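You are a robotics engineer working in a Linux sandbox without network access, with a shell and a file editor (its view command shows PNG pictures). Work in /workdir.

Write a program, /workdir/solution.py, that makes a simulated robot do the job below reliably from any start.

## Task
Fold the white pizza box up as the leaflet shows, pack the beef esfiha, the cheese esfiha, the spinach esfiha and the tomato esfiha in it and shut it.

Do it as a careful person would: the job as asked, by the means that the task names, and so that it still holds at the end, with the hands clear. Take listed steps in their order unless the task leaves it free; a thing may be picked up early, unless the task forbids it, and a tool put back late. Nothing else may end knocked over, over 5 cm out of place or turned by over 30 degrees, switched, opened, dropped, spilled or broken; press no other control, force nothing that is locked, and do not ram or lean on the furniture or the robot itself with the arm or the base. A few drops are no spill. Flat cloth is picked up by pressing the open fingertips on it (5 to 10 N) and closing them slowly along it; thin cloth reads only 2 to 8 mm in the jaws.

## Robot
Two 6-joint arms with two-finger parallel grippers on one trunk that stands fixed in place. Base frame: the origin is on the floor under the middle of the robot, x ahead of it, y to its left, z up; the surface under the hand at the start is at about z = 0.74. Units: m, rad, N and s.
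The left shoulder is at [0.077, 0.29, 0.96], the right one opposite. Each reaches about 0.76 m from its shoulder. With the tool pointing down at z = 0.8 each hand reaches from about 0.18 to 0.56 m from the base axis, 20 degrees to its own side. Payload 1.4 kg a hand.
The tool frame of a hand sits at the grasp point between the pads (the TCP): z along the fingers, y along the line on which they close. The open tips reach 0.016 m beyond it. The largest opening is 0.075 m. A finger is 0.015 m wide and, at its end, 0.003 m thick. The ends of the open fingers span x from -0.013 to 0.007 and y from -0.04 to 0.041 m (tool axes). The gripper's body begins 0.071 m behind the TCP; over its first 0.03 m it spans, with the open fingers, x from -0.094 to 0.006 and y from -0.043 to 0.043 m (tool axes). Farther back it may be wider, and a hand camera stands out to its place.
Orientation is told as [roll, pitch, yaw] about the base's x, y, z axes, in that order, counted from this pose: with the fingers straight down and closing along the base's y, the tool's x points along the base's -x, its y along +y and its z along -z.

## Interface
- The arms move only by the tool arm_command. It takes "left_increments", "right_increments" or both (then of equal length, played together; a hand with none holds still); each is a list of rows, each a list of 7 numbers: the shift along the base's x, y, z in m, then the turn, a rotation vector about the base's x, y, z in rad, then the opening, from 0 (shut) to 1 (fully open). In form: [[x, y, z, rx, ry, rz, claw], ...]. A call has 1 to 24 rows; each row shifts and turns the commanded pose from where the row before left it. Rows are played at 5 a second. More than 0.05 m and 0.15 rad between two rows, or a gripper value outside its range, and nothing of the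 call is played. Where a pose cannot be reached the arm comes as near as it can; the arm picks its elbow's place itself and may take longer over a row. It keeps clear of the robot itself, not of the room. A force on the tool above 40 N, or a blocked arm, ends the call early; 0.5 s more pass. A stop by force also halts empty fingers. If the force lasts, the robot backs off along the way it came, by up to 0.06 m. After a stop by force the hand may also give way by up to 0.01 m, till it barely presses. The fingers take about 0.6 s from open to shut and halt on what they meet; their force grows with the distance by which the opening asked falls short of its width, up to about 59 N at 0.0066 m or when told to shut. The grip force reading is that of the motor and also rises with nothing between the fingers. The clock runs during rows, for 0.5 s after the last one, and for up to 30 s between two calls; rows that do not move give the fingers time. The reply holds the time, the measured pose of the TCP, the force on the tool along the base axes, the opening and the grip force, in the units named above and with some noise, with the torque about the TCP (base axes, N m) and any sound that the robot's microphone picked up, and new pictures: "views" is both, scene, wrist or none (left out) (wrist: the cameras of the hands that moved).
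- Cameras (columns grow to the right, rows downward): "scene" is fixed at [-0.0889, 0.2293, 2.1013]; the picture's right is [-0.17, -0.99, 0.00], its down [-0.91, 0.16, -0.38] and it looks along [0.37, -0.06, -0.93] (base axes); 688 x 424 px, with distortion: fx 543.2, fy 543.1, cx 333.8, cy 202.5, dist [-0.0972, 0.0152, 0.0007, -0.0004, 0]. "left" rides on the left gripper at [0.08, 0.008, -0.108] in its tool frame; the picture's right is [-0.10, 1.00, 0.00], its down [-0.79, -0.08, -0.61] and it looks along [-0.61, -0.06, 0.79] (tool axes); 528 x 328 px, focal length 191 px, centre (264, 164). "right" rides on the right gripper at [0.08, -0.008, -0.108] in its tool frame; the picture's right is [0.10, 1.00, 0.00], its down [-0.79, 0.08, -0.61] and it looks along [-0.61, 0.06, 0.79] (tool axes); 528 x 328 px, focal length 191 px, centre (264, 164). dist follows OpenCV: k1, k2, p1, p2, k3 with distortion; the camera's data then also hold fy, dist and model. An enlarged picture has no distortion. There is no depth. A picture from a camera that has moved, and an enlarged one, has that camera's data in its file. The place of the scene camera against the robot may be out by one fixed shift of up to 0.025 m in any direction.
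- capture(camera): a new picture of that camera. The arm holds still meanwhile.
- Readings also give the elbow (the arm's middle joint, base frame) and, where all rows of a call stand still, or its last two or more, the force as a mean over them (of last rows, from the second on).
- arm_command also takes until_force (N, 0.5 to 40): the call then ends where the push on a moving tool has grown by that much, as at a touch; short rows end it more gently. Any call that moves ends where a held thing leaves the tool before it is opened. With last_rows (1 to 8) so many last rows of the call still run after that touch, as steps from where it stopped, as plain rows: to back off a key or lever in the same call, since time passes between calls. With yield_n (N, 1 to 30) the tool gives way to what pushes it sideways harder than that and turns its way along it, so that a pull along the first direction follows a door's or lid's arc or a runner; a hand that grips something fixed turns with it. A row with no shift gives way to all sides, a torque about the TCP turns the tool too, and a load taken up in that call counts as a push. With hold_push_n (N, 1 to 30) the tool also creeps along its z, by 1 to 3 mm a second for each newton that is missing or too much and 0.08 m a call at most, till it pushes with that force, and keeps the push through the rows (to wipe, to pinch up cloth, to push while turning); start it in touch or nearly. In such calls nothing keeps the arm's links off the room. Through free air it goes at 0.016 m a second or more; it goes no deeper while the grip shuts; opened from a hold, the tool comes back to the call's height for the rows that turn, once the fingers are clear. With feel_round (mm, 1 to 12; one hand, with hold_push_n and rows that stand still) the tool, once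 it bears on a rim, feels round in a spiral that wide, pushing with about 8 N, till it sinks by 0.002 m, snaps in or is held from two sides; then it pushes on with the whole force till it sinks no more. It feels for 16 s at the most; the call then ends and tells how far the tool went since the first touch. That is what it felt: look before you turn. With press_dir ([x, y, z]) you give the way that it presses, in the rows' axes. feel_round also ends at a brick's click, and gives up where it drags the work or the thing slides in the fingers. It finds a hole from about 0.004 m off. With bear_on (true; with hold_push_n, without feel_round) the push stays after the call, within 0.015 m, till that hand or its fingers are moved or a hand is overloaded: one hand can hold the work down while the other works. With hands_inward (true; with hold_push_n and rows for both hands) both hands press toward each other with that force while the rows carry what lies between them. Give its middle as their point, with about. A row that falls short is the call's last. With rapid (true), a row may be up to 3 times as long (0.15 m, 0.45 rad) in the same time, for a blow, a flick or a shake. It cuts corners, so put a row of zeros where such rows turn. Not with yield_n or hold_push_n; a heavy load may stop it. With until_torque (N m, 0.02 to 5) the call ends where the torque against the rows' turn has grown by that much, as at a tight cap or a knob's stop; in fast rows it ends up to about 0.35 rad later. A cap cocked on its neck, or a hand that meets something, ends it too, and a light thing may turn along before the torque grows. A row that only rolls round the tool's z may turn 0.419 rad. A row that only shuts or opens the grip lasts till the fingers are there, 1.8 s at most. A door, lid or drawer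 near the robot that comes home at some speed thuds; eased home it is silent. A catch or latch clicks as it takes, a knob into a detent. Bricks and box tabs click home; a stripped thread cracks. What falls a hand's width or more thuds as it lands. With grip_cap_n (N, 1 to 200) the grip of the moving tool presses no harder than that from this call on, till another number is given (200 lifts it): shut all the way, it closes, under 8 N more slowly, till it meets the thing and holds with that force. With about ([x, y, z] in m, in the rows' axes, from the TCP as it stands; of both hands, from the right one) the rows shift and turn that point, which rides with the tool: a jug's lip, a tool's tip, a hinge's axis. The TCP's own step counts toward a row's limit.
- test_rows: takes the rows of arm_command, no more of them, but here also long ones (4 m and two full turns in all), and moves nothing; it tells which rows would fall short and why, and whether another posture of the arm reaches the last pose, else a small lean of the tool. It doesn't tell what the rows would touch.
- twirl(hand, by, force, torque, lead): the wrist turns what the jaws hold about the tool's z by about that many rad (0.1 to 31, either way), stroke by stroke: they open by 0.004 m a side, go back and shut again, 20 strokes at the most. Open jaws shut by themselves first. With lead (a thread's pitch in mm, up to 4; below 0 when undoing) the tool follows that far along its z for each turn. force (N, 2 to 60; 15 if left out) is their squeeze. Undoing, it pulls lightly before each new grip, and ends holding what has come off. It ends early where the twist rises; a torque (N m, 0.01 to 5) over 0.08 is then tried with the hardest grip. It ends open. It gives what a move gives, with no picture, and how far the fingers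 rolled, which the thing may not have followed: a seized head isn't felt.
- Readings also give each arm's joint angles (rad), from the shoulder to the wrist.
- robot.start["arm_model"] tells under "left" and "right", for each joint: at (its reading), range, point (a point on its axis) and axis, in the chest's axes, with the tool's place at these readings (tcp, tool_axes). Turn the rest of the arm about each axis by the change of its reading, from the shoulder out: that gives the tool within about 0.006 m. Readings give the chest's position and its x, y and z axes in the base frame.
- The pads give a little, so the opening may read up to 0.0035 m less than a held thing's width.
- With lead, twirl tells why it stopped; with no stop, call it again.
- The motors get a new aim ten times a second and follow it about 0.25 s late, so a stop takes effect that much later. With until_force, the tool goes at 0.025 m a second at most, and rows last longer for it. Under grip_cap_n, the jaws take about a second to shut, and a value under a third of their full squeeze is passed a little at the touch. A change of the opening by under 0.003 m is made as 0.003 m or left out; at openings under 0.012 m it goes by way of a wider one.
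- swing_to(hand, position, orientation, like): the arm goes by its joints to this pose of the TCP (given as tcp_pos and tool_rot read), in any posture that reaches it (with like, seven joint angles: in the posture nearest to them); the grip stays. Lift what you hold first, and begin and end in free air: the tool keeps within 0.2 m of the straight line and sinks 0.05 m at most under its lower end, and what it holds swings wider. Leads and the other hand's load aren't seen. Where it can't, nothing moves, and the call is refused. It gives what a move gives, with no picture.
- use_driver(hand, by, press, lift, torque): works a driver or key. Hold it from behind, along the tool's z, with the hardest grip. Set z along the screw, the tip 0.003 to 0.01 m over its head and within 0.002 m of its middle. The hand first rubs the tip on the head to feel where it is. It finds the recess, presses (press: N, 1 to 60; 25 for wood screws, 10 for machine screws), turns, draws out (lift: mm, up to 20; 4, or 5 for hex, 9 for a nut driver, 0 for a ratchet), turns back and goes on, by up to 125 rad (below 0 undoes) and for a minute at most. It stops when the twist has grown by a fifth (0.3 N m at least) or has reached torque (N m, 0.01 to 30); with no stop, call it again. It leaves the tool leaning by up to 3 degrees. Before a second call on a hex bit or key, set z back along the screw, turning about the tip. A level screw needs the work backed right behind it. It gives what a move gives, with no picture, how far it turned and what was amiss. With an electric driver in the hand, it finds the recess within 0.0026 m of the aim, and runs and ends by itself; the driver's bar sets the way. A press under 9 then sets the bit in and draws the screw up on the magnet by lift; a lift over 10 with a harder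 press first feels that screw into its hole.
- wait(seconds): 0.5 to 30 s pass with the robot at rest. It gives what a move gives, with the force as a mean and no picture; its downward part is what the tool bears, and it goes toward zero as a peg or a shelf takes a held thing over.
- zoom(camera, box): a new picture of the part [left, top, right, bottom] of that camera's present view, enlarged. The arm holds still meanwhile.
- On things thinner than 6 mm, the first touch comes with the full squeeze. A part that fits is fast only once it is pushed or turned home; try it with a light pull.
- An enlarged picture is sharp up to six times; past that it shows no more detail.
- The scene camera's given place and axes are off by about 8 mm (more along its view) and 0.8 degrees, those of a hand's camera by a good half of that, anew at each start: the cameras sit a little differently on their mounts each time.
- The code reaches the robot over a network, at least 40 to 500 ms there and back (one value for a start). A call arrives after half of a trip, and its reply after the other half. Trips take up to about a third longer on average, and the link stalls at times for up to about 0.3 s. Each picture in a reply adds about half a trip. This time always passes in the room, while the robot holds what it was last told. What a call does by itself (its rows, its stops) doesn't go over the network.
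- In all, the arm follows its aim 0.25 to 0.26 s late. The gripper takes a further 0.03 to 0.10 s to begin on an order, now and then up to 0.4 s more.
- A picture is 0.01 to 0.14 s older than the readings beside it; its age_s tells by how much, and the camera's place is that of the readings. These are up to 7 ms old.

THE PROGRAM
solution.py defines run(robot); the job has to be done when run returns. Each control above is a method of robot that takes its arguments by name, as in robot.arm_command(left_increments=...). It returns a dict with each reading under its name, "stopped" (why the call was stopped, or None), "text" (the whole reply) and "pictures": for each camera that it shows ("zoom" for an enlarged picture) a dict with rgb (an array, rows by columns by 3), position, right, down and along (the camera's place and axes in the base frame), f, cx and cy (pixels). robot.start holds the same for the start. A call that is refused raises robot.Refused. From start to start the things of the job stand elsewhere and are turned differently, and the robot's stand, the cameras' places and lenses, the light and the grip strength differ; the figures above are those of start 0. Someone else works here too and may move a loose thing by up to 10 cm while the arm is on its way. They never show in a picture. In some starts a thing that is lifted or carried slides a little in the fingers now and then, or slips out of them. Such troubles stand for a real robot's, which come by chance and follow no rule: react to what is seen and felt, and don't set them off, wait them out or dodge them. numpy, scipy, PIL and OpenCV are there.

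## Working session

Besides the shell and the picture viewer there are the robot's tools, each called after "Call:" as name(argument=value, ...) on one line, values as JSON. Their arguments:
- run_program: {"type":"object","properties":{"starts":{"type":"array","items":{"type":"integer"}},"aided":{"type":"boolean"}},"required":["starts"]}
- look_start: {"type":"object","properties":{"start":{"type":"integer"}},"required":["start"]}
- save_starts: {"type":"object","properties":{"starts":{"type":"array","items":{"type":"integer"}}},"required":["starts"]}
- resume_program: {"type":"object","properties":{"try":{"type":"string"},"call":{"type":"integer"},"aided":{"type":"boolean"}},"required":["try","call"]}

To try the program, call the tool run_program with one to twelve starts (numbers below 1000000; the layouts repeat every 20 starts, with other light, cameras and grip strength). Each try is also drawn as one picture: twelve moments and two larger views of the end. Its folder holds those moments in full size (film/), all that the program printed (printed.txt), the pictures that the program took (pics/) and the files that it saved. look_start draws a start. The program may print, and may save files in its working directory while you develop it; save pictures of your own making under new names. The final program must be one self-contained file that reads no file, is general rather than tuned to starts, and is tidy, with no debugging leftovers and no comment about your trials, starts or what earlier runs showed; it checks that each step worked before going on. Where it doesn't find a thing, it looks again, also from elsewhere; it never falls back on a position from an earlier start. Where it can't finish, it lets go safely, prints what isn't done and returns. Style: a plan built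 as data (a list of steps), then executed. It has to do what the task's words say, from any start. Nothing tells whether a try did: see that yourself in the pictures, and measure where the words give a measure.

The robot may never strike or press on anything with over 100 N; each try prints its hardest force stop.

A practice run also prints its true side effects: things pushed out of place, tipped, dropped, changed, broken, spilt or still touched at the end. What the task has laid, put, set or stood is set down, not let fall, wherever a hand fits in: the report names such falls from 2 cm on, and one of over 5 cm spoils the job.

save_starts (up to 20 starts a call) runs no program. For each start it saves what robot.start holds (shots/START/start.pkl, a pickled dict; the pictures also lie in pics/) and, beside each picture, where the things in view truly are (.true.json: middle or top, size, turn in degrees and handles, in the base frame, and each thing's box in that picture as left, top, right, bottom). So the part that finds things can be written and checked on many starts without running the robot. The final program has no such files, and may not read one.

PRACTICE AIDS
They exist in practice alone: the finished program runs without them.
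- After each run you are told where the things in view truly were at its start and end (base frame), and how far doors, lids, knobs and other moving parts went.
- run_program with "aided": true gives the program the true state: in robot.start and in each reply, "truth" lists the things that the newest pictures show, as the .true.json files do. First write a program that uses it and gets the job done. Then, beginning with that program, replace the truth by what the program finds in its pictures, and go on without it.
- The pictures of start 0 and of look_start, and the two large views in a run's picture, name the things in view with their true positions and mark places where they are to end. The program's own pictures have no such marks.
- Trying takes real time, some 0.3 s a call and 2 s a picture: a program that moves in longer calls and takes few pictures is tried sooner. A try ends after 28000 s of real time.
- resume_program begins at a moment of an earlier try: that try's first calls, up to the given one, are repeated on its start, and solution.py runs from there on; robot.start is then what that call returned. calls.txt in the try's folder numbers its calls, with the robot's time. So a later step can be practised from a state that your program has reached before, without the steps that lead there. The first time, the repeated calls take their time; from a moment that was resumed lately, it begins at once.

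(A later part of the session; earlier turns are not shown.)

View /tmp/a.png

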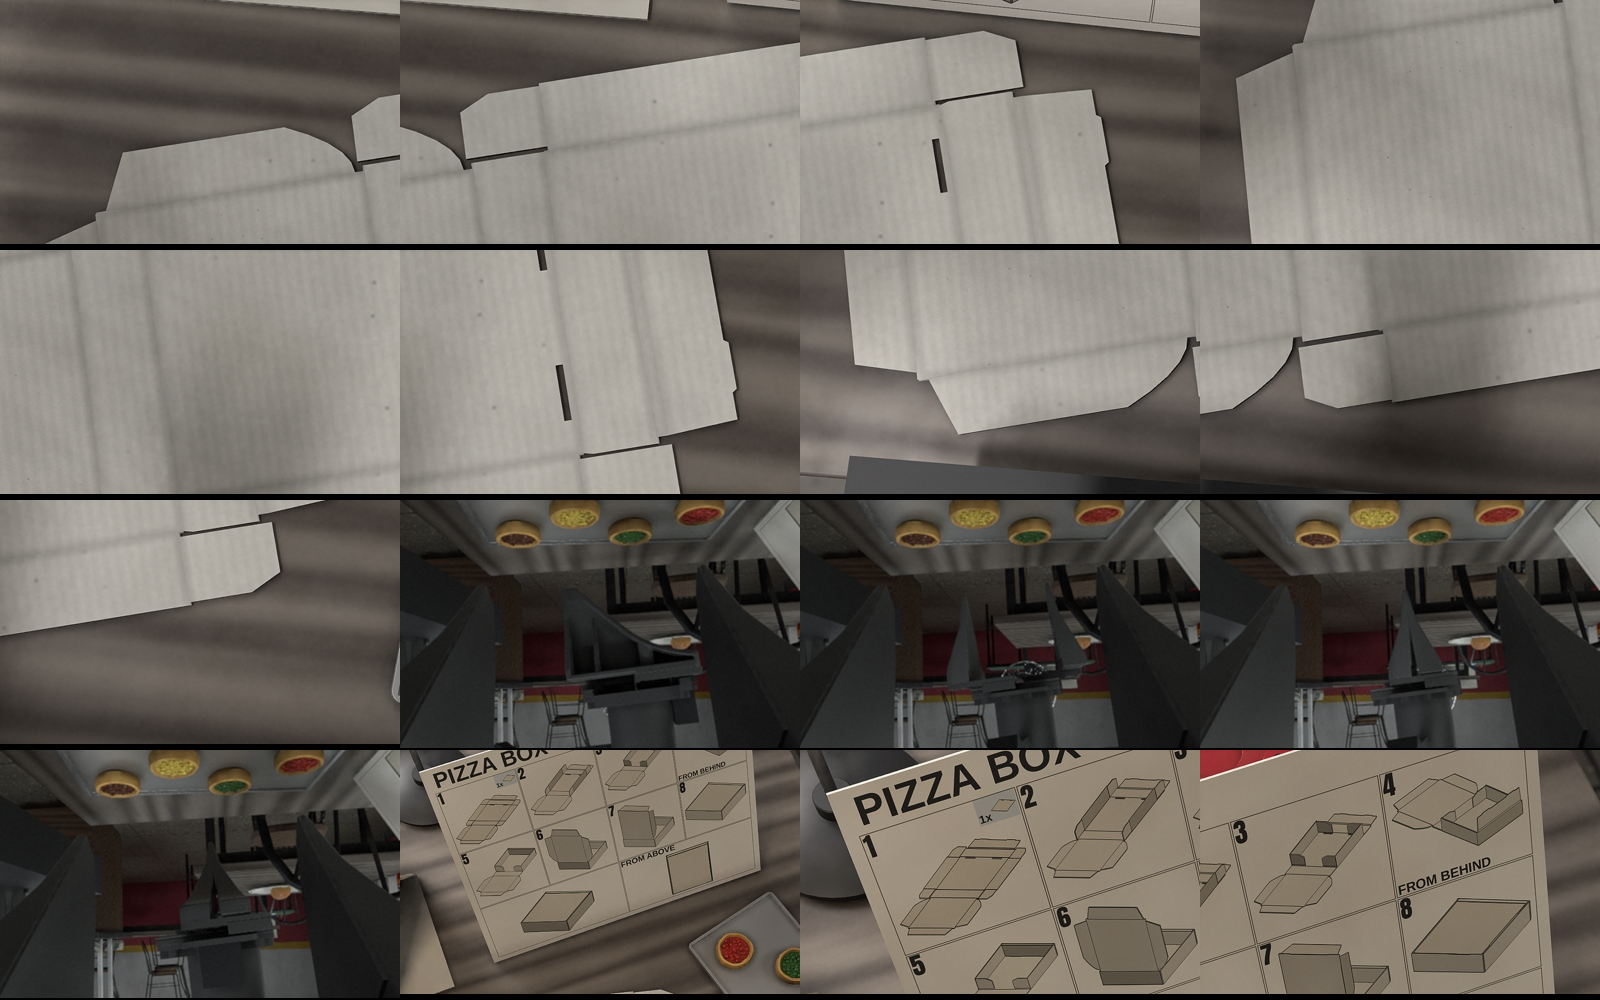

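```bash
cd /workdir/dev; wc -l kin.py model.py vis.py world.py space.py find.py rig.py eyes.py job.py steps.py main.py job_twistwing.py; cat job.py
```

```text
   136 kin.py
    57 model.py
   272 vis.py
   161 world.py
   107 space.py
    85 find.py
   184 rig.py
   150 eyes.py
   621 job.py
   122 steps.py
    14 main.py
   349 job_twistwing.py
  2258 total
from eyes import *

CREASE = .34  # The moment at which a crease gives, in N m.
HOPELESS = 30  # The cost of a step that cannot be done.
BRACE = vec(.55, .55, 0)  # The share of the working hand's push that the holding hand leans against.
LEANING_IN = (0, 0, 0, .2, .4, .6, .8, 1)
FLAT = pose(p=UP * CARD / 2)
AHEAD = vec(0, -1, 0)
SPOTS = np.c_[grid((.042, -.042), (.044, -.04)), [CARD] * 4]  # Where the esfihas go.
HEEL = vec(-.026, 0, -.02)  # From a fingertip to where the finger's slanting edge leaves the card that it pinches.
INSIDE = (-.055, -.025, 0, .025, .055)


def lowest_tip(R):
    """The corner of the fingertip that comes down first."""
    return TIP + np.clip(-R[..., 2, :1] * .05, -.006, .006) * vec(1, 0, 0)


def edgewise(heading, flip):
    """A hand that lies in the flat card's plane, pointing this way, with a finger on either face."""
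    return spin(UP, heading) @ np.c_[(0, 1, 0), UP, (1, 0, 0)] @ spin(UP, 180 * flip)


def free_edge(name, states):
    """In each state, in the box's axes: the middle of a panel's free edge, the way out to it and the way in which it folds."""
    _, hinge, axis, outline = PANELS[name]
    out = np.cross(UP, axis)
    T = np.array([panel_poses(FLAT, state)[name] for state in states])
    reach = ((outline - hinge[:2]) @ out[:2]).max() - (.003 if name == 'inner' else 0)
    return apply(T, hinge + out * reach), T[:, :3, :3] @ out, T[:, :3, 2]


def outer_face(name, states, reach):
    """In each state, in the box's axes: the place on a panel's outer face this far from its hinge,
    the way in which it folds and the way out along it."""
    _, hinge, axis, _ = PANELS[name]
    T = np.array([panel_poses(FLAT, state)[name] for state in states])
    along = T[:, :3, :3] @ np.cross(UP, axis)
    return apply(T, hinge - UP * CARD / 2) + along * np.reshape(reach, (-1, 1)), T[:, :3, 2], along


class Grasp:
    """Ways to set a hand across a hinge of the flat card: a place along it, either way round, tilted across it and along it."""

    def __init__(self, name, along, flip, wedge, lean):
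        self.along, self.flip, self.wedge, self.lean = (np.asarray(a)[..., None] for a in (along, flip, wedge, lean))
        self.name, self.axis = name, PANELS[name][2]
        self.out = np.cross(UP, self.axis)

    def attitude(self, wedge, lean=None):
        return spin(self.axis, -wedge) @ spin(self.out, self.lean if lean is None else lean) @ np.c_[-self.axis, self.out, -UP] @ spin(UP, 180 * self.flip)

    def finger(self, outward):
        """The point of a fingertip that lies this far outward from the middle of the jaws."""
        return lowest_tip(self.attitude(self.wedge)) + ((1 - 2 * self.flip) * outward)[..., None] * vec(0, 1, 0)

    def pushing(self, states, depth, outward=WIDE / 2, wedge=None):
        """Poses in which a fingertip, so deep past the panel's edge, holds it in these states:
        the outer finger's pad, or the inner one's back."""
        wedge = self.wedge if wedge is None else wedge
        edge, radial, normal = free_edge(self.name, states)
        angle = np.degrees(np.arctan2(radial[:, 2], radial @ self.out) + 1) % 360 - np.degrees(1)
        face = spin(self.axis, np.maximum(angle, 90 - wedge + 11 * (outward <= 0))) @ self.out
        tips = edge - normal * CARD / 2 - np.asarray(depth)[..., None] * face + self.along[..., None] * self.axis
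        return placed(self.attitude(wedge), self.finger(outward), tips)

    def level(self):
        return Grasp(self.name, *(a[..., 0] for a in (self.along, self.flip, self.wedge, 0 * self.lean)))


class Hands(Eyes):
    """What the hands can do with the card."""

    def __init__(self, robot):
        super().__init__(robot)
        self.chance, self.failures, self.set_down = np.random.default_rng(0), 0, set()

    def waver(self, n):
        """Chance additions to the cost of n ways, so that a step that has failed is not tried in just the same way again."""
        return self.chance.random(n) * min(self.failures, 3) * .4

    def holds(self, h, us, vs, force):
        """The ways in which a hand can press on the card where it lies on the table, with their cost."""
        spots = grid(us, vs)
        at = apply(self.world.base, np.c_[spots, np.full(len(spots), CARD / 2)])
        heading = self.heading(h, at.mean(0))
        g = grid(np.arange(-105, 106, 35), (0, 12, 24, 33, 40, 45), (-75, -50, -25, 0, 25, 50, 75))
        g = g[(g[:, 1] > 0) | (g[:, 2] == 0)]
        R = down(heading + g[:, 0], g[:, 1], heading + g[:, 2])
        T = placed(R, lowest_tip(R), at[:, None]).reshape(-1, 4, 4)
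        off_middle = (((spots - spots.mean(0)) / (np.ptp(spots, axis=0) / 2)) ** 2).sum(1)
        cost = ((g[:, 1] / 70) ** 2 + (.1 * off_middle + squeeze(at[:, 0] - self.near - .01, .005))[:, None]).ravel()
        cost += squeeze(self.world.chain[h].solve(T)[1], .015)
        keep = np.argsort(cost)[:2500]
        S = self.stance(h, T[keep], 0, force)
        cost = cost[keep] + squeeze(S.reach, .015) / 2 + squeeze(S.body, .014) + self.waver(len(keep)) / 2
        keep = np.argsort(cost)[:1200]
        return S.part(keep), cost[keep]

    def pair(self, h, paths, cost, grip, us, vs, states, push=NONE):
        """Picks one of a working hand's paths, and a pose in which the other hand holds the card down, in line with the push."""
        push = self.world.base[:3, :3] @ push
        forces = np.outer(np.arange(paths.shape[1]) < 2, push)
        S = self.stance(h, paths, grip, forces)
        body = np.minimum(S.body.min(1), self.stance(h, paths[:, 0], grip, -UP * 8).body + .006)
        cost = cost + self.waver(len(cost)) + squeeze(S.reach.min(1), .012) + squeeze(body, .01)
        cost += squeeze(S.gap_to_things(cKDTree(self.others()), tips=1).min(1), .015)
        if push.any():
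            J = self.world.chain[h].jacobian(S.q[:, 0], apply(paths[:, 0], TIP) - unit(push) * WIDE / 2)[:, :3]
            lift = (J * J[:, 2:] * (1 / STIFFNESS + FLEX)).sum(-1)
            cost += np.maximum(lift @ unit(push) / lift[:, 2], 0) ** 2
        best = HOPELESS, 0, None
        if cost.min() > HOPELESS:
            return best
        holds, hold_cost = self.holds(other(h), us, vs, -UP * 24 - push * BRACE)
        cloud, crowding = self.cloud(*states), np.full(len(hold_cost), np.nan)
        for i in np.argsort(cost)[:25]:
            total = cost[i] + hold_cost + np.cross(apply(holds.T, TIP) - apply(paths[i, 0], TIP), push)[:, 2] ** 2 + np.nan_to_num(crowding)
            for some in np.array_split(np.argsort(total), 12):
                if total[some[0]] > best[0] - .03:
                    break
                total[some] += squeeze(holds.part(some).gap_to_arm(S.part(i)), .02)
                new = some[np.isnan(crowding[some]) & (total[some] < best[0])]
                crowding[new] = squeeze(holds.part(new).gap_to_things(cloud), .012)
                total[new] += crowding[new]
                best = min(best, (total[some].min(), i, holds.T[some[total[some].argmin()]]), key=lambda plan: plan[0])
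        return best

    def footing(self, grasp):
        """For each way to take a flat panel's edge: a cost for want of table under the finger,
        and whether the finger has room beside the table."""
        edge = free_edge(grasp.name, [{}])[0] + grasp.along * grasp.axis
        x = apply(self.world.base, edge[:, None] + grid((-.012, .012), (-.012, .022)) @ np.array([grasp.axis, grasp.out]))[..., 0]
        return 2 * squeeze(x.min(1) - self.near + .007, .01), x.max(1) < self.near - .003

    def feel(self, h, T, point, level=TABLE):
        """Lowers a point of the hand onto a level surface to learn how high the hand truly is."""
        W, ch = self.world, self.world.chain[h]
        lever = ch.jacobian(ch.solve(T)[0], apply(T, point))[2] ** 2
        give, flex = (lever / STIFFNESS).sum(), lever @ FLEX
        T = moved(T, UP * (level + .003 - apply(T, point)[2]))
        for depth in np.arange(0, .014 + 14 * give, max(4 * give, .001)):
            self.go(h, T, force=-UP * depth / give)
            at, read = apply(W.tool(h), point), self.last[h + '_force'][2]
            borne = ((at[2] - level - .003 + depth) / give + read) / 2
            if depth and (borne > 6 and read < 2 * borne - 4 or read > 12):
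                too_high = at[2] + max(borne, read) * flex - level
                self.trace('felt', h, point, vec(depth / give, borne, too_high * 1000))
                if too_high > .016:
                    raise Trouble('the hand has come down on something')
                return W.touched(h, at, too_high, .0005 + 2.5 * flex)
        raise Trouble('the table is not where it was seen')

    def begin(self, h, T, grip, hold, force):
        """Brings a hand to where it starts its work, and has the other one press the card down."""
        self.travel(**{other(h): (moved(hold, UP * .015), 0), h: (T, grip)})
        self.see(h)
        self.hold(other(h), hold, force)
        self.see(h)

    def hold(self, h, T, force):
        self.feel(h, T, lowest_tip(T[:3, :3]), TABLE + CARD)
        self.play({h: [(T, None, -UP * force * share) for share in (.2, .4, .6, .8, .9, 1)]})
        self.holding[h] = -UP * force, BRACE

    def local(self, h):
        """The true pose of a tool in the box's axes."""
        return inv(self.in_world(np.eye(4))) @ self.tool(h)

    def keep_to(self, h, T, otherwise):
        """Checks that a hand has got to its pose: one that is far off has met more resistance, or less, than the card offers."""
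        if np.abs((self.local(h) - T)[1:3, 3]).max() > .018:
            raise Trouble(otherwise)

    def let_go(self, h, away=UP * .015):
        T, push = self.goal[h], self.push[h]
        self.holding.pop(h, None)
        self.play({h: [(T, None, push * share) for share in (.6, .3, 0)] + [(moved(T, away), None, NONE)]})

    def path(self, poses, forces=NONE, grips=None):
        """Poses and forces, given in the box's axes, as a path to play."""
        poses = self.in_world(poses.reshape(-1, 4, 4))
        return list(zip(poses, np.broadcast_to(grips, len(poses)), np.broadcast_to(forces, (len(poses), 3)) @ self.world.base[:3, :3].T))

    def work(self, h, poses, forces=NONE, grips=None, **kw):
        """Takes a hand through poses and forces given in the box's axes, while the holding hand leans against it."""
        paths = {h: self.path(poses, forces, grips)}
        if other(h) in self.holding:
            force, share = self.holding[other(h)]
            paths[other(h)] = [(self.goal[other(h)], None, force - push * share) for _, _, push in paths[h]]
        self.play(paths, **kw)

    def prise(self, h, grasp, states, push, lever):
        """Lifts a flat panel: one corner of a fingertip raises its cut edge by friction, and the other is rolled under it."""
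        edge, radial, normal = free_edge(grasp.name, states)
        edge, side = edge - normal * CARD / 2 + grasp.along * grasp.axis, np.sign(grasp.lean)
        corner = TIP + (1 - 2 * grasp.flip) * vec(side[0] * .006, WIDE / 2, 0)
        lifts = np.maximum(CREASE / lever - push * radial[:, 2], 0)

        def poses(at, lean, yaw):
            return placed(spin(UP, side * yaw) @ grasp.attitude(grasp.wedge, side * lean), corner, at)

        def where():
            return apply(self.local(h), corner)
        outside, full = poses(edge[0] + grasp.out * .007, 0, 8)[0], abs(grasp.lean[0])
        self.work(h, moved(outside, UP * .008))
        self.feel(h, self.in_world(outside), corner + (1 - 2 * grasp.flip) * vec(0, .003, 0))
        way_in = UP * .0007 - np.outer((0, 3, 7, 7, 7, 7, 7, 7), grasp.out / 1000)
        self.work(h, moved(outside, way_in), np.outer(LEANING_IN, -grasp.out * push) - UP)
        self.trace('in', h, corner, '')
        gap = UP * min(.09 * lever, .005)
        legs = [(edge[0] + gap * part, [0], [8], lifts[0] * share) for part, share in ((.6, .2), (.9, .3), (1, .3))]
        legs += [(edge[0] + gap, full * vec(.3, .65, 1, 1, 1), [8, 8, 8, 2, -4], lifts[0] * .2)]
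        legs += [(at, [full], [-4], lift) for at, lift in zip(edge[1:], lifts[1:])]
        lag = 0
        for at, lean, yaw, lift in legs:
            self.work(h, poses(at + UP * lag, vec(*lean), vec(*yaw)), UP * lift - grasp.out * push)
            miss = where() - at
            self.trace('prise', h, corner, np.round(miss * 1000, 1))
            lag = np.clip(lag - .8 * miss[2], -.006, .015)
            if miss @ grasp.out < -.02:
                self.work(h, poses(at + UP * .03, full, 0))
                raise Trouble('the edge slipped off the finger')

    def scoop(self, h, grasp, states, push, lever):
        """Lifts a flat panel that overhangs the table, with a finger's pad under its edge."""
        poses, radial = grasp.level().pushing(states, .009), free_edge(grasp.name, states)[1]
        lifts = np.maximum(CREASE / lever - push * radial[:, 2], 0)
        way_in = np.outer((10, 10, 3, 0, 0, 0, 0, 0), grasp.out / 1000) + np.outer((.02, 0, 0, 0, 0, 0, 0, 0), UP)
        self.work(h, moved(poses[0], way_in), np.outer(LEANING_IN, -grasp.out * push))
        self.work(h, poses, np.outer(lifts, UP) - grasp.out * push)
        self.trace('scoop', h, TIP, np.round((self.local(h) - poses[-1])[:3, 3] * 1000))

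    def trace(self, *a):
        pass


class Job(Hands):
    """The actions. Each is a generator: it first yields how hard it is with the box where it is, and is then carried out."""

    def fold_over(self, name, push, most, dwell, alongs, vs, hands):
        """Gets under a flat panel's edge and holds the panel so far over, and for so long, that it springs back to upright."""
        W, lever = self.world, np.ptp(PANELS[name][3][:, 0])
        flat, g = W.angles[name] < 10, grid(alongs, (0, 1), (5, 10, 15), (-15, 15))
        brink, overhangs = self.footing(Grasp(name, *g.T))
        cost = .3 * (g[:, 0] / .1) ** 2 + ((g[:, 2] - 12) / 20) ** 2 + brink * (flat & ~overhangs)
        g[:, 2] += 12 * overhangs
        angles = np.linspace(max(W.angles[name] - 8, 12), most, 24)
        states = [{name: a} for a in angles]
        depth, grips = np.interp(angles, (12, 45), (.005, lever / 4)), np.interp(angles, (30, 90), (WIDE, .026))
        ways = Grasp(name, *g.T)
        first = ways.level().pushing([{}] if flat else states[:1], 0 if flat else depth[0])
        paths = self.in_world(np.concatenate([first, ways.pushing(states, depth, grips / 2)[:, [0, 5, 10, 15, 20, 23]]], 1))
        us = ways.out[0] * vec(-.005, .01, .025)
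        plans = [(*self.pair(h, paths, cost, .05, us, vs, states[12::5], -ways.out * push * flat), h) for h in hands]
        cost, i, hold, h = min(plans, key=lambda plan: plan[0])
        yield cost
        self.trace('plan', None, None, (h, [round(float(p[0]), 2) for p in plans], g[i] * (1000, 1, 1, 1), apply(inv(W.base) @ hold, TIP)[:2] * 1000))
< truncated lines 272-422 >
...irsts, lasts), np.linspace(0, 1, 7), pose(p=-UP * .05)
        paths = self.in_world(np.concatenate([poses(g, [0]) @ away, poses(g, [0], back=True) @ away, poses(g, shares)], 1))
        cost = (g[:, 1] / 50) ** 2 + ((g[:, 2] - firsts[0]) / 40) ** 2 + (lasts[0] - g[:, 3]) / 25
        cloud = self.cloud(leave=[name] + [parent] * (parent != 'lid'))
        cost += squeeze(self.stance('left', self.in_world(poses(g, shares, {})), .003).gap_to_things(cloud, .045).min(1), .003)
        plans = [(*self.pair(h, paths, cost, .003, us, vs, [{name: lasts[0]}]), h) for h in HANDS]
        cost, i, hold, h = min(plans, key=lambda plan: plan[0])
        yield cost
        self.trace('plan', None, None, (h, [round(float(p[0]), 2) for p in plans], g[i], apply(inv(W.base) @ hold, TIP)[:2] * 1000))
        path, back = poses(g[i:i + 1], np.linspace(0, 1, 15))[0], poses(g[i:i + 1], np.linspace(1, 0, 7), back=True)[0]
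        swing = apply(poses(g[i:i + 1] * (1, 1, 0, 1), [0])[0, 0], TIP) - apply(path[0], TIP)
        over, grip = moved(path[0], swing / 2), .034 + np.linalg.norm(swing)
        self.begin(h, self.in_world(over @ away), grip, hold, 18)
        self.work(h, np.array([over, path[0], path[0], path[0]]), grips=(grip, .012, 0, 0))
        self.trace('pinched', h, TIP, self.last[h + '_opening'] * 1000)
        if not .001 < self.last[h + '_opening'] < .005:
            raise Trouble('the card is not between the fingers')
        self.work(h, path)
        self.call('wait', seconds=2.5 + .6 * float(lasts[0] - g[i, 3]))
        self.trace('twisted', h, TIP, '')
        self.work(h, back)
        self.work(h, back[-1], grips=.025)
        self.work(h, back[-1] @ away)
        self.let_go(other(h))
        W.doubt(**{k: (None, 5) for k in lineage(parent)})

    def fold_ear(self, name):
        W, side, (s, end) = self.world, PANELS[name][0], np.sign(PANELS[name][1][:2])
        upright = {side: 90} if W.angles[side] < 80 else {}
        vs = [-.055, 0, .055] + [-.175, -.125] * bool(W.angles['front'] < 10) + [.19, .25] * bool(W.angles['lid'] + W.angles['back'] < 10)
        return self.twist(name, (s * .118, end * .128), 90 + s * 90, (-24, -12, 0, 12, 24), (-10, 5, 20), (164, 158, 151, 144), (-.055, 0, .055), vs, {name: 90, **upright}, upright)

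    def crease_flap(self):
        return self.twist('flap', (0, .343), -90, (-45, -30, -15, 0, 15, 30, 45), (0,), (130, 123, 115), INSIDE, INSIDE, {'flap': 68}, {'back': 15})

    def raise_lid(self):
        """Prises up the end of the lid and takes it up until the back wall stands."""
        W, h = self.world, 'left'
        # back, lid, flap, tilt of the hand (degrees), depth (mm), push on the face and toward the box (N)
        rise = vec((1, .5, 0, 25, 4, .5, 5), (1.5, 1, 0, 42, 7, .5, 4), (3, 2.5, 0, 42, 18, 1, 3), (8, 7, 1, 42, 22, 1.5, 0),
                   (20, 10, 1, 42, 22, 1.5, 0), (35, 9, 1, 42, 22, 1.5, 0), (50, 9, 1, 40, 22, 1.5, 0),
                   (65, 9, 1, 38, 22, 1.5, 0), (80, 9, 1, 35, 22, 1.5, 0), (90, 15, 2, 35, 22, 2, 0), (90, 30, 2, 35, 22, 2, 0))
        states = [dict(zip(('back', 'lid', 'flap'), row)) for row in rise]
        g = grid((-.04, 0, .04), (0, 1), (5, 10, 15), (-15, 15))
        ways = Grasp('flap', *g.T)
        paths = self.in_world(np.concatenate([ways.level().pushing([{}], 0), ways.pushing(states, rise[:, 4] / 1000, wedge=rise[:, 3])], 1))
        cost = .3 * (g[:, 0] / .1) ** 2 + ((g[:, 2] - 12) / 20) ** 2 + self.footing(ways)[0]
        cost, i, hold = self.pair(h, paths, cost, WIDE, INSIDE, INSIDE, states[-3:], -ways.out * 6)
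        yield cost
        self.trace('plan', None, None, (cost, g[i] * (1000, 1, 1, 1), apply(inv(W.base) @ hold, TIP)[:2] * 1000))
        grasp = Grasp('flap', *g[i])
        self.begin(h, moved(paths[i, 0], W.base[:3, :3] @ grasp.out * .008 + UP * .035), WIDE, hold, 22)
        self.prise(h, grasp, [{}], 8, .27)
        poses = grasp.pushing(states, rise[:, 4] / 1000, wedge=rise[:, 3])
        forces = free_edge('flap', states)[2] * rise[:, 5:6] - np.outer(rise[:, 6], grasp.out)
        for k in range(len(poses)):
            self.work(h, poses[k], forces[k])
            self.trace('rise', h, TIP, np.round((self.local(h) - poses[k])[1:3, 3] * 1000))
        self.work(h, np.r_[poses[:4:-1], moved(poses[5], vec((0, .03, 0), (0, .09, .04)))])
        self.let_go(other(h))
        W.doubt(flap=(None, 3))

    def roll_front(self):
        """Raises the front wall, rolls its end over the ears with one finger, and pinches the double wall till its tabs take."""
        W, h = self.world, 'right'
        # front, top, inner, tilt of the hand (degrees), depth or opening (mm), push on the face and toward the box (N)
        rise = vec((3, 2, 1, 25, 4, 1, 7), (4, 3, 2, 42, 7, 1, 6), (8, 6, 5, 42, 18, 1.5, 5), (14, 8, 7, 42, 20, 3.5, 1),
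                   (25, 8, 7, 42, 20, 3.5, 0), (40, 7, 6, 40, 20, 3, 0), (55, 5, 5, 35, 20, 3, 0), (70, 5, 5, 28, 20, 3, 0),
                   (90, 6, 6, 20, 18, 4, 0))
        roll = vec((40, 0, 0, 30, 52, 0, 0), (65, 3, 3, 30, 52, 2, 0), (90, 6, 6, 28, 52, 4, 0), (91, 20, 10, 26, 52, 7, 0),
                   (91, 40, 8, 24, 54, 6, 0), (91, 60, 8, 22, 56, 6, 0), (91, 80, 8, 20, 56, 6, 0), (90, 90, 15, 16, 52, 7, 0),
                   (90, 90, 30, 10, 44, 7, 0), (90, 90, 45, 4, 36, 6, 0), (90, 90, 60, 0, 27, 4, 0), (90, 90, 75, 0, 18, 2, 0),
                   (90, 90, 90, 0, 10, 0, 0))

        def states(table):
            return [dict(zip(('front', 'top', 'inner'), row)) for row in table]

        def forces(table):
            return free_edge('inner', states(table))[2] * table[:, 5:6] + np.outer(table[:, 6], (0, 1, 0))

        def rising(grasp):
            return grasp.pushing(states(rise), rise[:, 4] / 1000, wedge=rise[:, 3])

        def rolling(flip, lean):
            depth = np.interp(np.arange(-len(roll), 0), (-5, -3, -1), (.012, .003, .004))
            outward = -roll[:, 4] / 2000 - .002 * (roll[:, 3] > 12)
            return Grasp('inner', 0 * flip, flip, 0 * flip, lean).pushing(states(roll), depth, outward, roll[:, 3])
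        flat, g = W.angles['front'] < 25, grid((-.02, 0, .02), (1,), (5, 10, 15), (-15, 15), (-20, -10, 0, 10, 20))
        roll[:, :3] = np.maximum(roll[:, :3], [min(W.angles[name], 75) for name in ('front', 'top', 'inner')])
        ways = Grasp('inner', *g.T[:4])
        paths = [ways.level().pushing([{}], 0), rising(ways)[:, [1, 5, 8]]] * int(flat) + [rolling(g[:, 1], g[:, 4])[:, ::2]]
        paths = self.in_world(np.concatenate(paths, 1))
        cost = .3 * (g[:, 0] / .1) ** 2 + ((g[:, 2] - 12) / 20) ** 2 + (g[:, 4] / 40) ** 2 + self.footing(ways)[0] * flat
        cost, i, hold = self.pair(h, paths, cost, .05, (-.05, -.025, 0, .025, .05), (0, .02, .04, .06), states(roll)[2::4], -ways.out * 10)
        yield cost
        self.trace('plan', None, None, (cost, g[i] * (1000, 1, 1, 1, 1), apply(inv(W.base) @ hold, TIP)[:2] * 1000))
        grasp = Grasp('inner', *g[i, :4])
        self.begin(h, moved(paths[i, 0], W.base[:3, :3] @ grasp.out * (.008 if flat else .05) + UP * .035), WIDE, hold, 26)
        if flat:
            self.prise(h, grasp, [{}], 10, .1)
            poses = rising(grasp)
            for k in range(len(poses)):
                self.work(h, poses[k], forces(rise)[k])
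                self.trace('rise', h, TIP, np.round((self.local(h) - poses[k])[1:3, 3] * 1000))
                self.keep_to(h, poses[k], 'the wall does not rise')
            self.work(h, np.r_[poses[:4:-1], moved(poses[5], vec((0, -.02, 0), (0, -.09, 0)))])
        poses, self.clicks = rolling(g[i, 1], g[i, 4]), 0
        self.work(h, moved(poses[0], grasp.out * .05), grips=roll[0, 4] / 1000)
        for k in range(len(poses)):
            self.work(h, poses[k], forces(roll)[k], roll[k, 4] / 1000)
            self.trace('roll', h, TIP, (np.round((self.local(h) - poses[k])[1:3, 3] * 1000), self.last[h + '_opening'], self.last[h + '_finger_force']))
            self.keep_to(h, poses[k], 'the wall does not roll over')
        self.latch(h, poses[-1])
        self.work(h, poses[-1], grips=.03, grip_cap_n=200)
        self.work(h, moved(poses[-1], UP * .06))
        self.let_go(other(h))
        W.doubt(fearN=(90, 2), fearF=(90, 2), sideN=(90, 2), sideF=(90, 2))

    def latch(self, h, T):
        """Pinches the double wall, rocking to lift its tabs over the floor,
        then strokes it down with an ever lighter grip till both tabs click."""
        for rock in (0, 8, 14, 14):
            rocked = placed(spin((1, 0, 0), rock) @ T[:3, :3], TIP, apply(T, TIP))
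            self.work(h, np.array([T] * 4 + [rocked] * 3 + [T] * 2), grips=0, grip_cap_n=200)
            self.trace('down', h, TIP, (rock, self.last[h + '_opening'] * 1000, self.last[h + '_finger_force']))
            if self.last[h + '_opening'] < .004:
                raise Trouble('the wall is not between the fingers')
            for cap in (32, 24, 17, 13, 10):
                if self.last[h + '_opening'] < .0115 and self.clicks < 2:
                    self.work(h, np.array([T] * 3), -UP * (10 if cap > 30 else 20), grip_cap_n=cap)
                    self.trace('down', h, TIP, (cap, self.last[h + '_opening'] * 1000, self.last[h + '_finger_force']))
            self.work(h, T)
            if self.clicks > 1:
                return
            self.work(h, np.array([T] * 3), grips=.018, grip_cap_n=200)

    def pointing(self, h, hinge, tips, tilts, grip, outward):
        """Poses that bring a fingertip to these places, the hand pointing inward across a hinge and leaning as suits the arm."""
        g = grid((0, 1), (-30, -20, -10, 0, 10, 20, 30))
        grasp = Grasp(hinge, 0 * g[:, 0], g[:, 0], 45 + 0 * g[:, 0], g[:, 1])
        poses = placed(grasp.attitude(tilts + 0 * g[:, :1]), grasp.finger(np.reshape(outward, -1)), tips)
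        S = self.stance(h, self.in_world(np.concatenate([moved(poses[:, :1], grasp.out * .05), poses], 1)), grip)
        cost = (g[:, 1] / 30) ** 2 + squeeze(S.reach.min(1), .02) + squeeze(S.body.min(1), .02) + squeeze(S.gap_to_things(cKDTree(self.others()), 1).min(1), .02)
        return cost.min(), poses[cost.argmin()]

    def shut(self):
        """The left hand brings the lid over and ends astride the back edge, while the right one backs the front wall."""
        W = self.world
        # back, lid, tilt of the hand (degrees), tip from the hinge and opening (mm), push on the face and toward the hinge (N)
        over = vec((45, 10, 55, 165, 20, .6, 0), (56, 12, 55, 160, 20, .9, .3), (62, 13, 55, 125, 40, 1.2, .6),
                   (68, 14, 55, 90, 70, 1.8, .9), (74, 15, 55, 65, 70, 2.5, 1.2), (84, 17, 52, 55, 70, 3.2, 1),
                   (90, 22, 50, 55, 70, 4, 0), (90, 32, 47, 55, 70, 5, 0), (90, 45, 43, 55, 70, 5, 0),
                   (90, 58, 40, 55, 70, 5, 0), (90, 68, 37, 55, 70, 4.5, 0))
        now = W.angles['back'], min(W.angles['lid'], 60)
        over = over[over[:, :2].sum(1) > min(sum(now), 150)]
        over = np.r_[[(*now, *over[0, 2:5], 0, 0)], over]
        tips, normal, along = outer_face('lid', [dict(back=a, lid=b) for a, b in over[:, :2]], over[:, 3] / 1000)
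        grips, off = over[:, 4] / 1000, -normal[0] * .022
        cost, left = self.pointing('left', 'lid', tips, over[:, 2], .07, -grips / 2 - .001)
        right = self.pointing('right', 'front', vec((0, -.0985, .028)), vec(45), 0, 0)[1][0]
        tucking = vec((0, -.13, .11), (0, -.07, .11), (0, -.08, .04))
        yield cost + self.pointing('right', 'front', tucking, vec(40, 12, 14), .06, 0)[0]
        self.travel(right=(self.in_world(moved(right, AHEAD * .025 + UP * .01)), 0), left=(self.in_world(moved(left[0], off - AHEAD * .045)), grips[0]))
        self.see('right')
        self.work('right', moved(right, np.outer((.015, .005, .001), AHEAD)))
        self.holding['right'] = NONE, vec(.8, .8, 0)
        self.work('left', moved(left[0], np.array([off - AHEAD * .045, off])))
        self.work('left', left, normal * over[:, 5:6] - along * over[:, 6:], grips, step=.012)
        self.trace('over', 'left', TIP, np.round((self.local('left') - left[-1])[1:3, 3] * 1000))
        self.let_go('right', W.base[:3, :3] @ AHEAD * .03)
        W.doubt(.003, 1, back=(90, 1), lid=(68, 4))
        self.tuck_flap()

    def tuck_flap(self):
        """With the left hand behind the back wall, the right one comes astride the lid's end:
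        one finger bends the flap in while the other takes the lid down."""
        W, h = self.world, 'right'
        astride, push = inv(self.in_world(np.eye(4))) @ self.goal['left'], self.push['left'] @ W.base[:3, :3]
        ready = self.pointing(h, 'front', vec((0, -.13, .1)), vec(40), .06, 0)[1][0]
        self.work(h, moved(ready, vec((0, -.01, -.03), (0, 0, .015))), grips=.06)
        self.see(h)
        lid, flap = min(W.angles['lid'], 71), W.angles['flap']
        # lid, flap (degrees), outer fingertip from the flap's hinge and off its face (mm), push on the flap and on the lid (N)
        tuck = vec((lid - 4, flap, 31, 14, 0, 0), (lid, flap, 31, 3, 0, 0), (73, 78, 31, 0, 1, 1), (73, 94, 31, 0, 3, 1),
                   (73, 110, 30, 0, 4.5, 1), (77, 110, 30, 0, 4.5, 1.5), (80.5, 107, 26, 0, 4, 1.5), (81, 96, 16, 0, 2, 1.5),
                   (81.5, 90, 8, 22, 0, 1.5), (87, 90, 13, 24, 0, 3), (91, 90, 15, 24, 0, 4), (91, 90, 15, 24, 0, 7))
        states = [dict(back=90, lid=a, flap=b) for a, b in tuck[:, :2]]
        outer, normal, _ = outer_face('flap', states, tuck[:, 2] / 1000)
        inner, inward, _ = outer_face('lid', states, .152)
        outer, forces = outer - normal * tuck[:, 3:4] / 1000, normal * tuck[:, 4:5] + inward * tuck[:, 5:]
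        span = inner - outer
        poses = self.pointing(h, 'front', (outer + inner) / 2, np.degrees(np.arctan2(span[:, 2], span[:, 1])), .05, 0)[1]
        lag = NONE
        for k, (T, force, grip) in enumerate(zip(poses, forces, np.linalg.norm(span, axis=1))):
            self.play({h: self.path(moved(T, lag), force, grip), 'left': self.path(astride, push * (k < 3) - force * (0, .8, 0))})
            miss = (self.local(h) - T)[:3, 3]
            self.trace('tuck', 'right', TIP, (np.round(miss[1:] * 1000), round(grip * 1000)))
            lag = np.clip(lag - miss * (0, .7, .7), (0, -.01, -.005), (0, .015, .005))
        self.let_go('left', W.base[:3, :3] @ vec(0, .02, .04))
        self.trace('home', 'right', TIP, '')
        self.let_go(h, UP * .05)
        self.trace('home', 'right', TIP, '')

    def press_lid(self):
        """Presses the end of a lid that stands ajar down onto the walls."""
        h = 'right'
        cost, poses = self.pointing(h, 'front', vec(0, -.055, 0) + np.outer((.12, .05, .05), UP), vec(10, 10, 10), 0, 0)
        yield cost
        self.travel(left=(PARK['left'], None), right=(self.in_world(poses[0]), 0))
        self.see(h)
        self.work(h, poses[1:], np.outer((3, 8), -UP), step=.008)
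        self.trace('home', 'right', TIP, '')
        self.let_go(h, UP * .05)
```

```bash
cd /workdir/dev; cat steps.py
```

```text
from job import *

# words: what the step is called. action, part: the method that does it, and what on.
# folds: the angles at which a try may leave them; the last is the aim. slack: how far short of its aim the first fold may stay.
# home: where the box best stands for the step (x, y, yaw).
Step = namedtuple('Step', 'words action part folds slack home')
WALLS, LID = (.37, .13, -3), (.365, .1, 0)
UPRIGHT = 0, 22, 45, 68, 110, 89
# Stages follow each other; the steps of one stage may go in any order.
PLAN = [
    [Step(f'raise the {words} side wall', 'raise_side', (name,), {name: UPRIGHT}, 6, WALLS) for words, name in (('far', 'sideF'), ('near', 'sideN'))],
    [Step(f'fold in the {words} ear', 'fold_ear', (name,), {name: UPRIGHT}, 5, WALLS)
     for words, name in (('far front', 'fearF'), ('far back', 'bearF'), ('near front', 'fearN'), ('near back', 'bearN'))],
    [Step('roll the front wall over the ears', 'roll_front', (),
          dict(inner=(0, 0, 1, 4, 28, 57, 70, 60, 98), top=(0, 0, 1, 20, 48, 52, 25, 60, 81), front=(0, 20, 43, 50, 52, 52, 52, 75, 90)), 14, WALLS)],
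    [Step(f'fold in the {words} wing', 'crease_wing', (name,), {name: UPRIGHT}, 11, LID) for words, name in (('far', 'wingF'), ('near', 'wingN'))],
    [Step('raise the back wall and the lid', 'raise_lid', (), dict(back=(0, 12, 25, 35), lid=(0, 0, 2, 9)), 12, LID)],
    [Step('fold in the flap', 'crease_flap', (), dict(flap=(0, 0, 22, 45, 68, 68, 68, 68), back=(8, 22, 30, 26, 4, 14, 36, 26)), 12, LID)],
    [Step(f'pack the {name} esfiha', 'pack', (name,), {}, 0, LID) for name in FILLINGS],
    [Step('shut the lid', 'shut', (),
          dict(lid=(9, 9, 15, 30, 45, 58, 78, 78, 86, 86, 94), back=(15, 35, 45, 47, 52, 58, 86, 86, 87, 87, 88),
               flap=(68, 68, 68, 68, 68, 72, 68, -7, 88, 88, 86), wingN=(90,) * 8 + (-7, 90, 90), wingF=(90,) * 8 + (90, -7, 90)), 11, LID)],
    [Step('press the lid down', 'press_lid', (), dict(lid=(86, 94), back=(87, 88)), 3.5, LID)],
]
EASY, MOST_TRIES = 1.7, 8


class Worker(Job):
    """Takes the steps of the plan: makes room for each, does it, and looks whether it is done."""

    def done(self, step, tries=0):
        if step.action == 'pack':
            return self.in_box(*step.part) and (step.part[0] in self.set_down or tries > 2)
        short = [angles[-1] - self.world.angles[name] for name, angles in step.folds.items()]
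        return short[0] < step.slack + min(3 * max(tries - 1, 0), 6) and max(short) < 40

    def cost(self, step, base):
        """How hard a step is with the box at this place."""
        here, self.world.base = self.world.base, base
        cost = next(getattr(self, step.action)(*step.part))
        self.world.base = here
        return cost

    def room(self, places):
        """How much room the card has at these places: to the stands, the robot, the table's edge and the tray."""
        card = card_cloud(np.eye(4), self.world.angles)[::17]
        pts = apply(places, card)
        x, high = pts[..., 0], card[:, 2] > .025
        room = [self.far - .008 - x.max(-1), x[..., high].min(-1, initial=1) - .18, np.minimum(x.mean(-1), places[..., 0, 3]) - self.near - .05]
        if self.tray is not None:
            room.append((np.abs(apply(inv(self.tray), pts[..., ~high, :])[..., :2]) - TRAY).max(-1).min(-1) - .015)
        return np.min(room, 0)

    def make_room(self, step, cost):
        """Slides the box to a place where a step is easier, if there is one."""
        W = self.world
        g = grid(np.arange(.29, .54, .01), np.arange(.02, .3, .015), np.arange(-21, 22, 7))
        places = box_pose(g[:, 0], g[:, 1], g[:, 2] * DEG)
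        g = (g - step.home) / (.03, .06, 12)
        odds = np.where(self.room(places) > 0, (g ** 2).sum(1), np.inf)
        best, least = (cost - .4, None), min(self.room(W.base), 0) - .003
        for _ in range(14):
            i = odds.argmin()
            if best[0] < EASY - .4 or odds[i] == np.inf:
                break
            odds += 3 * np.exp(-((g - g[i]) ** 2).sum(1) * 2)
            odds[i] = np.inf
            if self.room(W.base @ self.way_to(places[i])).min() > least:
                cost = self.cost(step, places[i])
                self.trace('place', None, None, (np.round(g[i] * (30, 60, 12) + vec(1000, 1000, 1) * step.home), round(cost, 1)))
                if cost < best[0]:
                    best = min(best, (cost + max(next(self.slide(places[i])) - 1.5, 0), places[i]), key=lambda place: place[0])
        if best[1] is not None:
            self.do(self.slide(best[1]))
            self.survey()

    def do(self, action):
        if next(action) > HOPELESS / 2:
            raise Trouble('the hands cannot get at it')
        next(action, None)

    def attempt(self, step, cost):
        W, caution = self.world, 0
        before = {name: W.angles[name] for name in step.folds}
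        try:
            if cost > EASY and self.standing():
                self.make_room(step, cost)
            self.do(getattr(self, step.action)(*step.part))
            W.doubt(**{name: (angles[-1], 7) for name, angles in step.folds.items()})
        except Trouble as trouble:
            print(f'While trying to {step.words}: {trouble}.')
            caution = (W.caution + .004) * isinstance(trouble, OutOfReach)
            self.back_off()
            W.doubt(.01, 3, **{k: (None, 10) for name in step.folds for k in lineage(name)})
        W.caution = 0
        guesses = [before] + [dict(zip(step.folds, angles)) for angles in zip(*step.folds.values())]
        self.survey(guesses)
        if step.folds and not self.done(step):
            self.survey(guesses, 1 + self.failures % 3)
        W.caution = caution

    def prepare(self):
        self.find_blank()
        self.learn_arm('left')
        self.find_stands()
        self.learn_arm('right')
        self.find_tray()
        self.find_edge()

    def take(self, stage):
        tries = {step.words: 0 for step in stage}
        while todo := [step for step in stage if not self.done(step, tries[step.words])]:
            costs = []
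            while len(costs) < len(todo) and min(costs, default=np.inf) > EASY:
                costs.append(self.cost(todo[len(costs)], self.world.base))
            step = todo[np.round(costs, 1).argmin()]
            self.failures = tries[step.words]
            if self.failures == MOST_TRIES:
                raise Trouble(f'{MOST_TRIES} tries to {step.words} have failed')
            self.attempt(step, min(costs) + 2 * (self.failures in (3, 6)))
            tries[step.words] += 1
            self.failures = 0
```

```bash
cd /workdir/dev; sed -n '270,424p' job.py | grep -v "self.trace" | cut -c1-200 | awk '/def pack/{skip=1} /def twist|def crease_wing|def raise_side|def slide|def standing/{skip=0} !skip'
```

```text
        self.call('wait', seconds=dwell)
        back = np.flatnonzero(angles > 62)[::-1]
        self.work(h, poses[back], forces[back] * np.linspace(1, 0, len(back))[:, None], grips[back])
        self.work(h, moved(poses[back[-1]], UP * .035))
        self.let_go(other(h))
        W.doubt(**{k: (-16, 8) for k in FOLDS if PANELS[k][0] == name})

    def raise_side(self, name):
        return self.fold_over(name, 13, 150, 8, (-.05, -.025, 0, .025, .05), (-.06, -.03, 0, .03, .06), HANDS)

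    def crease_wing(self, name):
        alongs = np.sign(PANELS[name][1][0]) * vec(.025, .01, -.01, -.03)
        return self.fold_over(name, 16, 160, 1, alongs, (.175, .19, .205, .22, .24), ['left'])

    def slide(self, target):
        """Takes the box by a standing wall and slides it to a new place."""
        W, grasps, cost = self.world, [], []
        g = grid((0, 1), (-.04, 0, .04), (-40, -20, 0, 20, 40))
        for name in self.standing():
            R = Grasp(name, *g.T[[1, 0]], 0 * g[:, 0], g[:, 2]).attitude(np.zeros((len(g), 1)))[:, 0]
            middle, inward, _ = outer_face(name, [W.angles], .023)
            grasps += list(placed(R, TIP, middle + inward * (.005 if name == 'front' else .0015) + g[:, 1:2] * PANELS[name][2]))
            cost += list((g[:, 2] / 60) ** 2 + (g[:, 1] / .1) ** 2)
        grasps, cloud = np.array(grasps), self.cloud(leave=('front', 'top', 'inner', 'sideN', 'sideF'))
        paths, best = self.in_world(self.way_to(target) @ grasps[:, None]), (np.inf,)
        for h in HANDS:
            S = self.stance(h, np.concatenate([paths, moved(paths[:, [0, -1]], UP * .05)], 1), .04)
            total = cost + squeeze(S.reach.min(1), .02) + squeeze(S.body.min(1), .02) + squeeze(S.gap_to_things(cKDTree(self.others())).min(1), .015)
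            total += squeeze(self.stance(h, paths[:, 0], .04).gap_to_things(cloud), .008) + self.waver(len(total))
            best = min(best, (total.min(), total.argmin(), h))
        cost, i, h = best
        yield cost
        wall = self.standing()[i // len(g)]
        self.travel(**{other(h): (PARK[other(h)], None), h: (moved(paths[i, 0], UP * .045), .04)})
        self.see(h)
        self.work(h, grasps[[i] * 2])
        self.work(h, grasps[[i] * 6], grips=0, grip_cap_n=25)
        held = inv(self.tool(h)) @ W.base
        self.play({h: [(moved(T, UP * .003), None, NONE) for T in paths[i]] + [(paths[i, -1], None, NONE)]}, step=.012, turn=.06)
        now = self.tool(h) @ held
        W.base = box_pose(*now[:2, 3], np.arctan2(now[1, 0], now[0, 0]))
        self.play({h: [(paths[i, -1], .04, NONE)] * 3 + [(moved(paths[i, -1], UP * .05), None, NONE)]}, grip_cap_n=200)
        W.doubt(**{wall: (max(W.angles[wall], 84), 4)})

    def standing(self):
        return [name for name in ('sideN', 'sideF', 'front') if self.world.angles[name] > 65]

    def way_to(self, target):
        """Five poses from the box's place to another, in its own axes."""
        shift, shares = inv(self.world.base) @ target, np.linspace(0, 1, 5)
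        return pose(rot(np.outer(shares, rotvec(shift[:3, :3]))), np.outer(shares, shift[:3, 3]))

    def twist(self, name, tip, heading, leans, firsts, lasts, us, vs, rests, ends):
        """Pinches a panel and twists it past its angle of rest, while the folds that carry it go to their ends.
        A lesser twist is held for longer."""
        W, (parent, hinge, axis, _) = self.world, PANELS[name]

        def poses(ways, shares, ends=ends, back=False):
            flip, lean, first, last = ways.T
            start = {**W.angles, **rests} if back else W.angles
            first = start[name] + first * (not back)
            states = [{**start, **{k: start[k] + (a - start[k]) * t for k, a in ends.items()}} for t in shares]
            carrier = np.array([panel_poses(FLAT, state)[parent] for state in states])
            turn = turn_about(hinge, axis, np.radians(first[:, None] + np.outer(last - first, shares)))
            R, out = edgewise(heading + lean, flip), np.cross(UP, axis)
            return carrier @ turn @ placed(R, TIP, vec(*tip, 0) + np.outer(np.maximum(-R @ HEEL @ out - .016, 0), out))[:, None]
        g, shares, away = grid((0, 1), leans, firsts, lasts), np.linspace(0, 1, 7), pose(p=-UP * .05)
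        paths = self.in_world(np.concatenate([poses(g, [0]) @ away, poses(g, [0], back=True) @ away, poses(g, shares)], 1))
        cost = (g[:, 1] / 50) ** 2 + ((g[:, 2] - firsts[0]) / 40) ** 2 + (lasts[0] - g[:, 3]) / 25
        cloud = self.cloud(leave=[name] + [parent] * (parent != 'lid'))
        cost += squeeze(self.stance('left', self.in_world(poses(g, shares, {})), .003).gap_to_things(cloud, .045).min(1), .003)
        plans = [(*self.pair(h, paths, cost, .003, us, vs, [{name: lasts[0]}]), h) for h in HANDS]
        cost, i, hold, h = min(plans, key=lambda plan: plan[0])
        yield cost
        path, back = poses(g[i:i + 1], np.linspace(0, 1, 15))[0], poses(g[i:i + 1], np.linspace(1, 0, 7), back=True)[0]
        swing = apply(poses(g[i:i + 1] * (1, 1, 0, 1), [0])[0, 0], TIP) - apply(path[0], TIP)
        over, grip = moved(path[0], swing / 2), .034 + np.linalg.norm(swing)
        self.begin(h, self.in_world(over @ away), grip, hold, 18)
        self.work(h, np.array([over, path[0], path[0], path[0]]), grips=(grip, .012, 0, 0))
        if not .001 < self.last[h + '_opening'] < .005:
```

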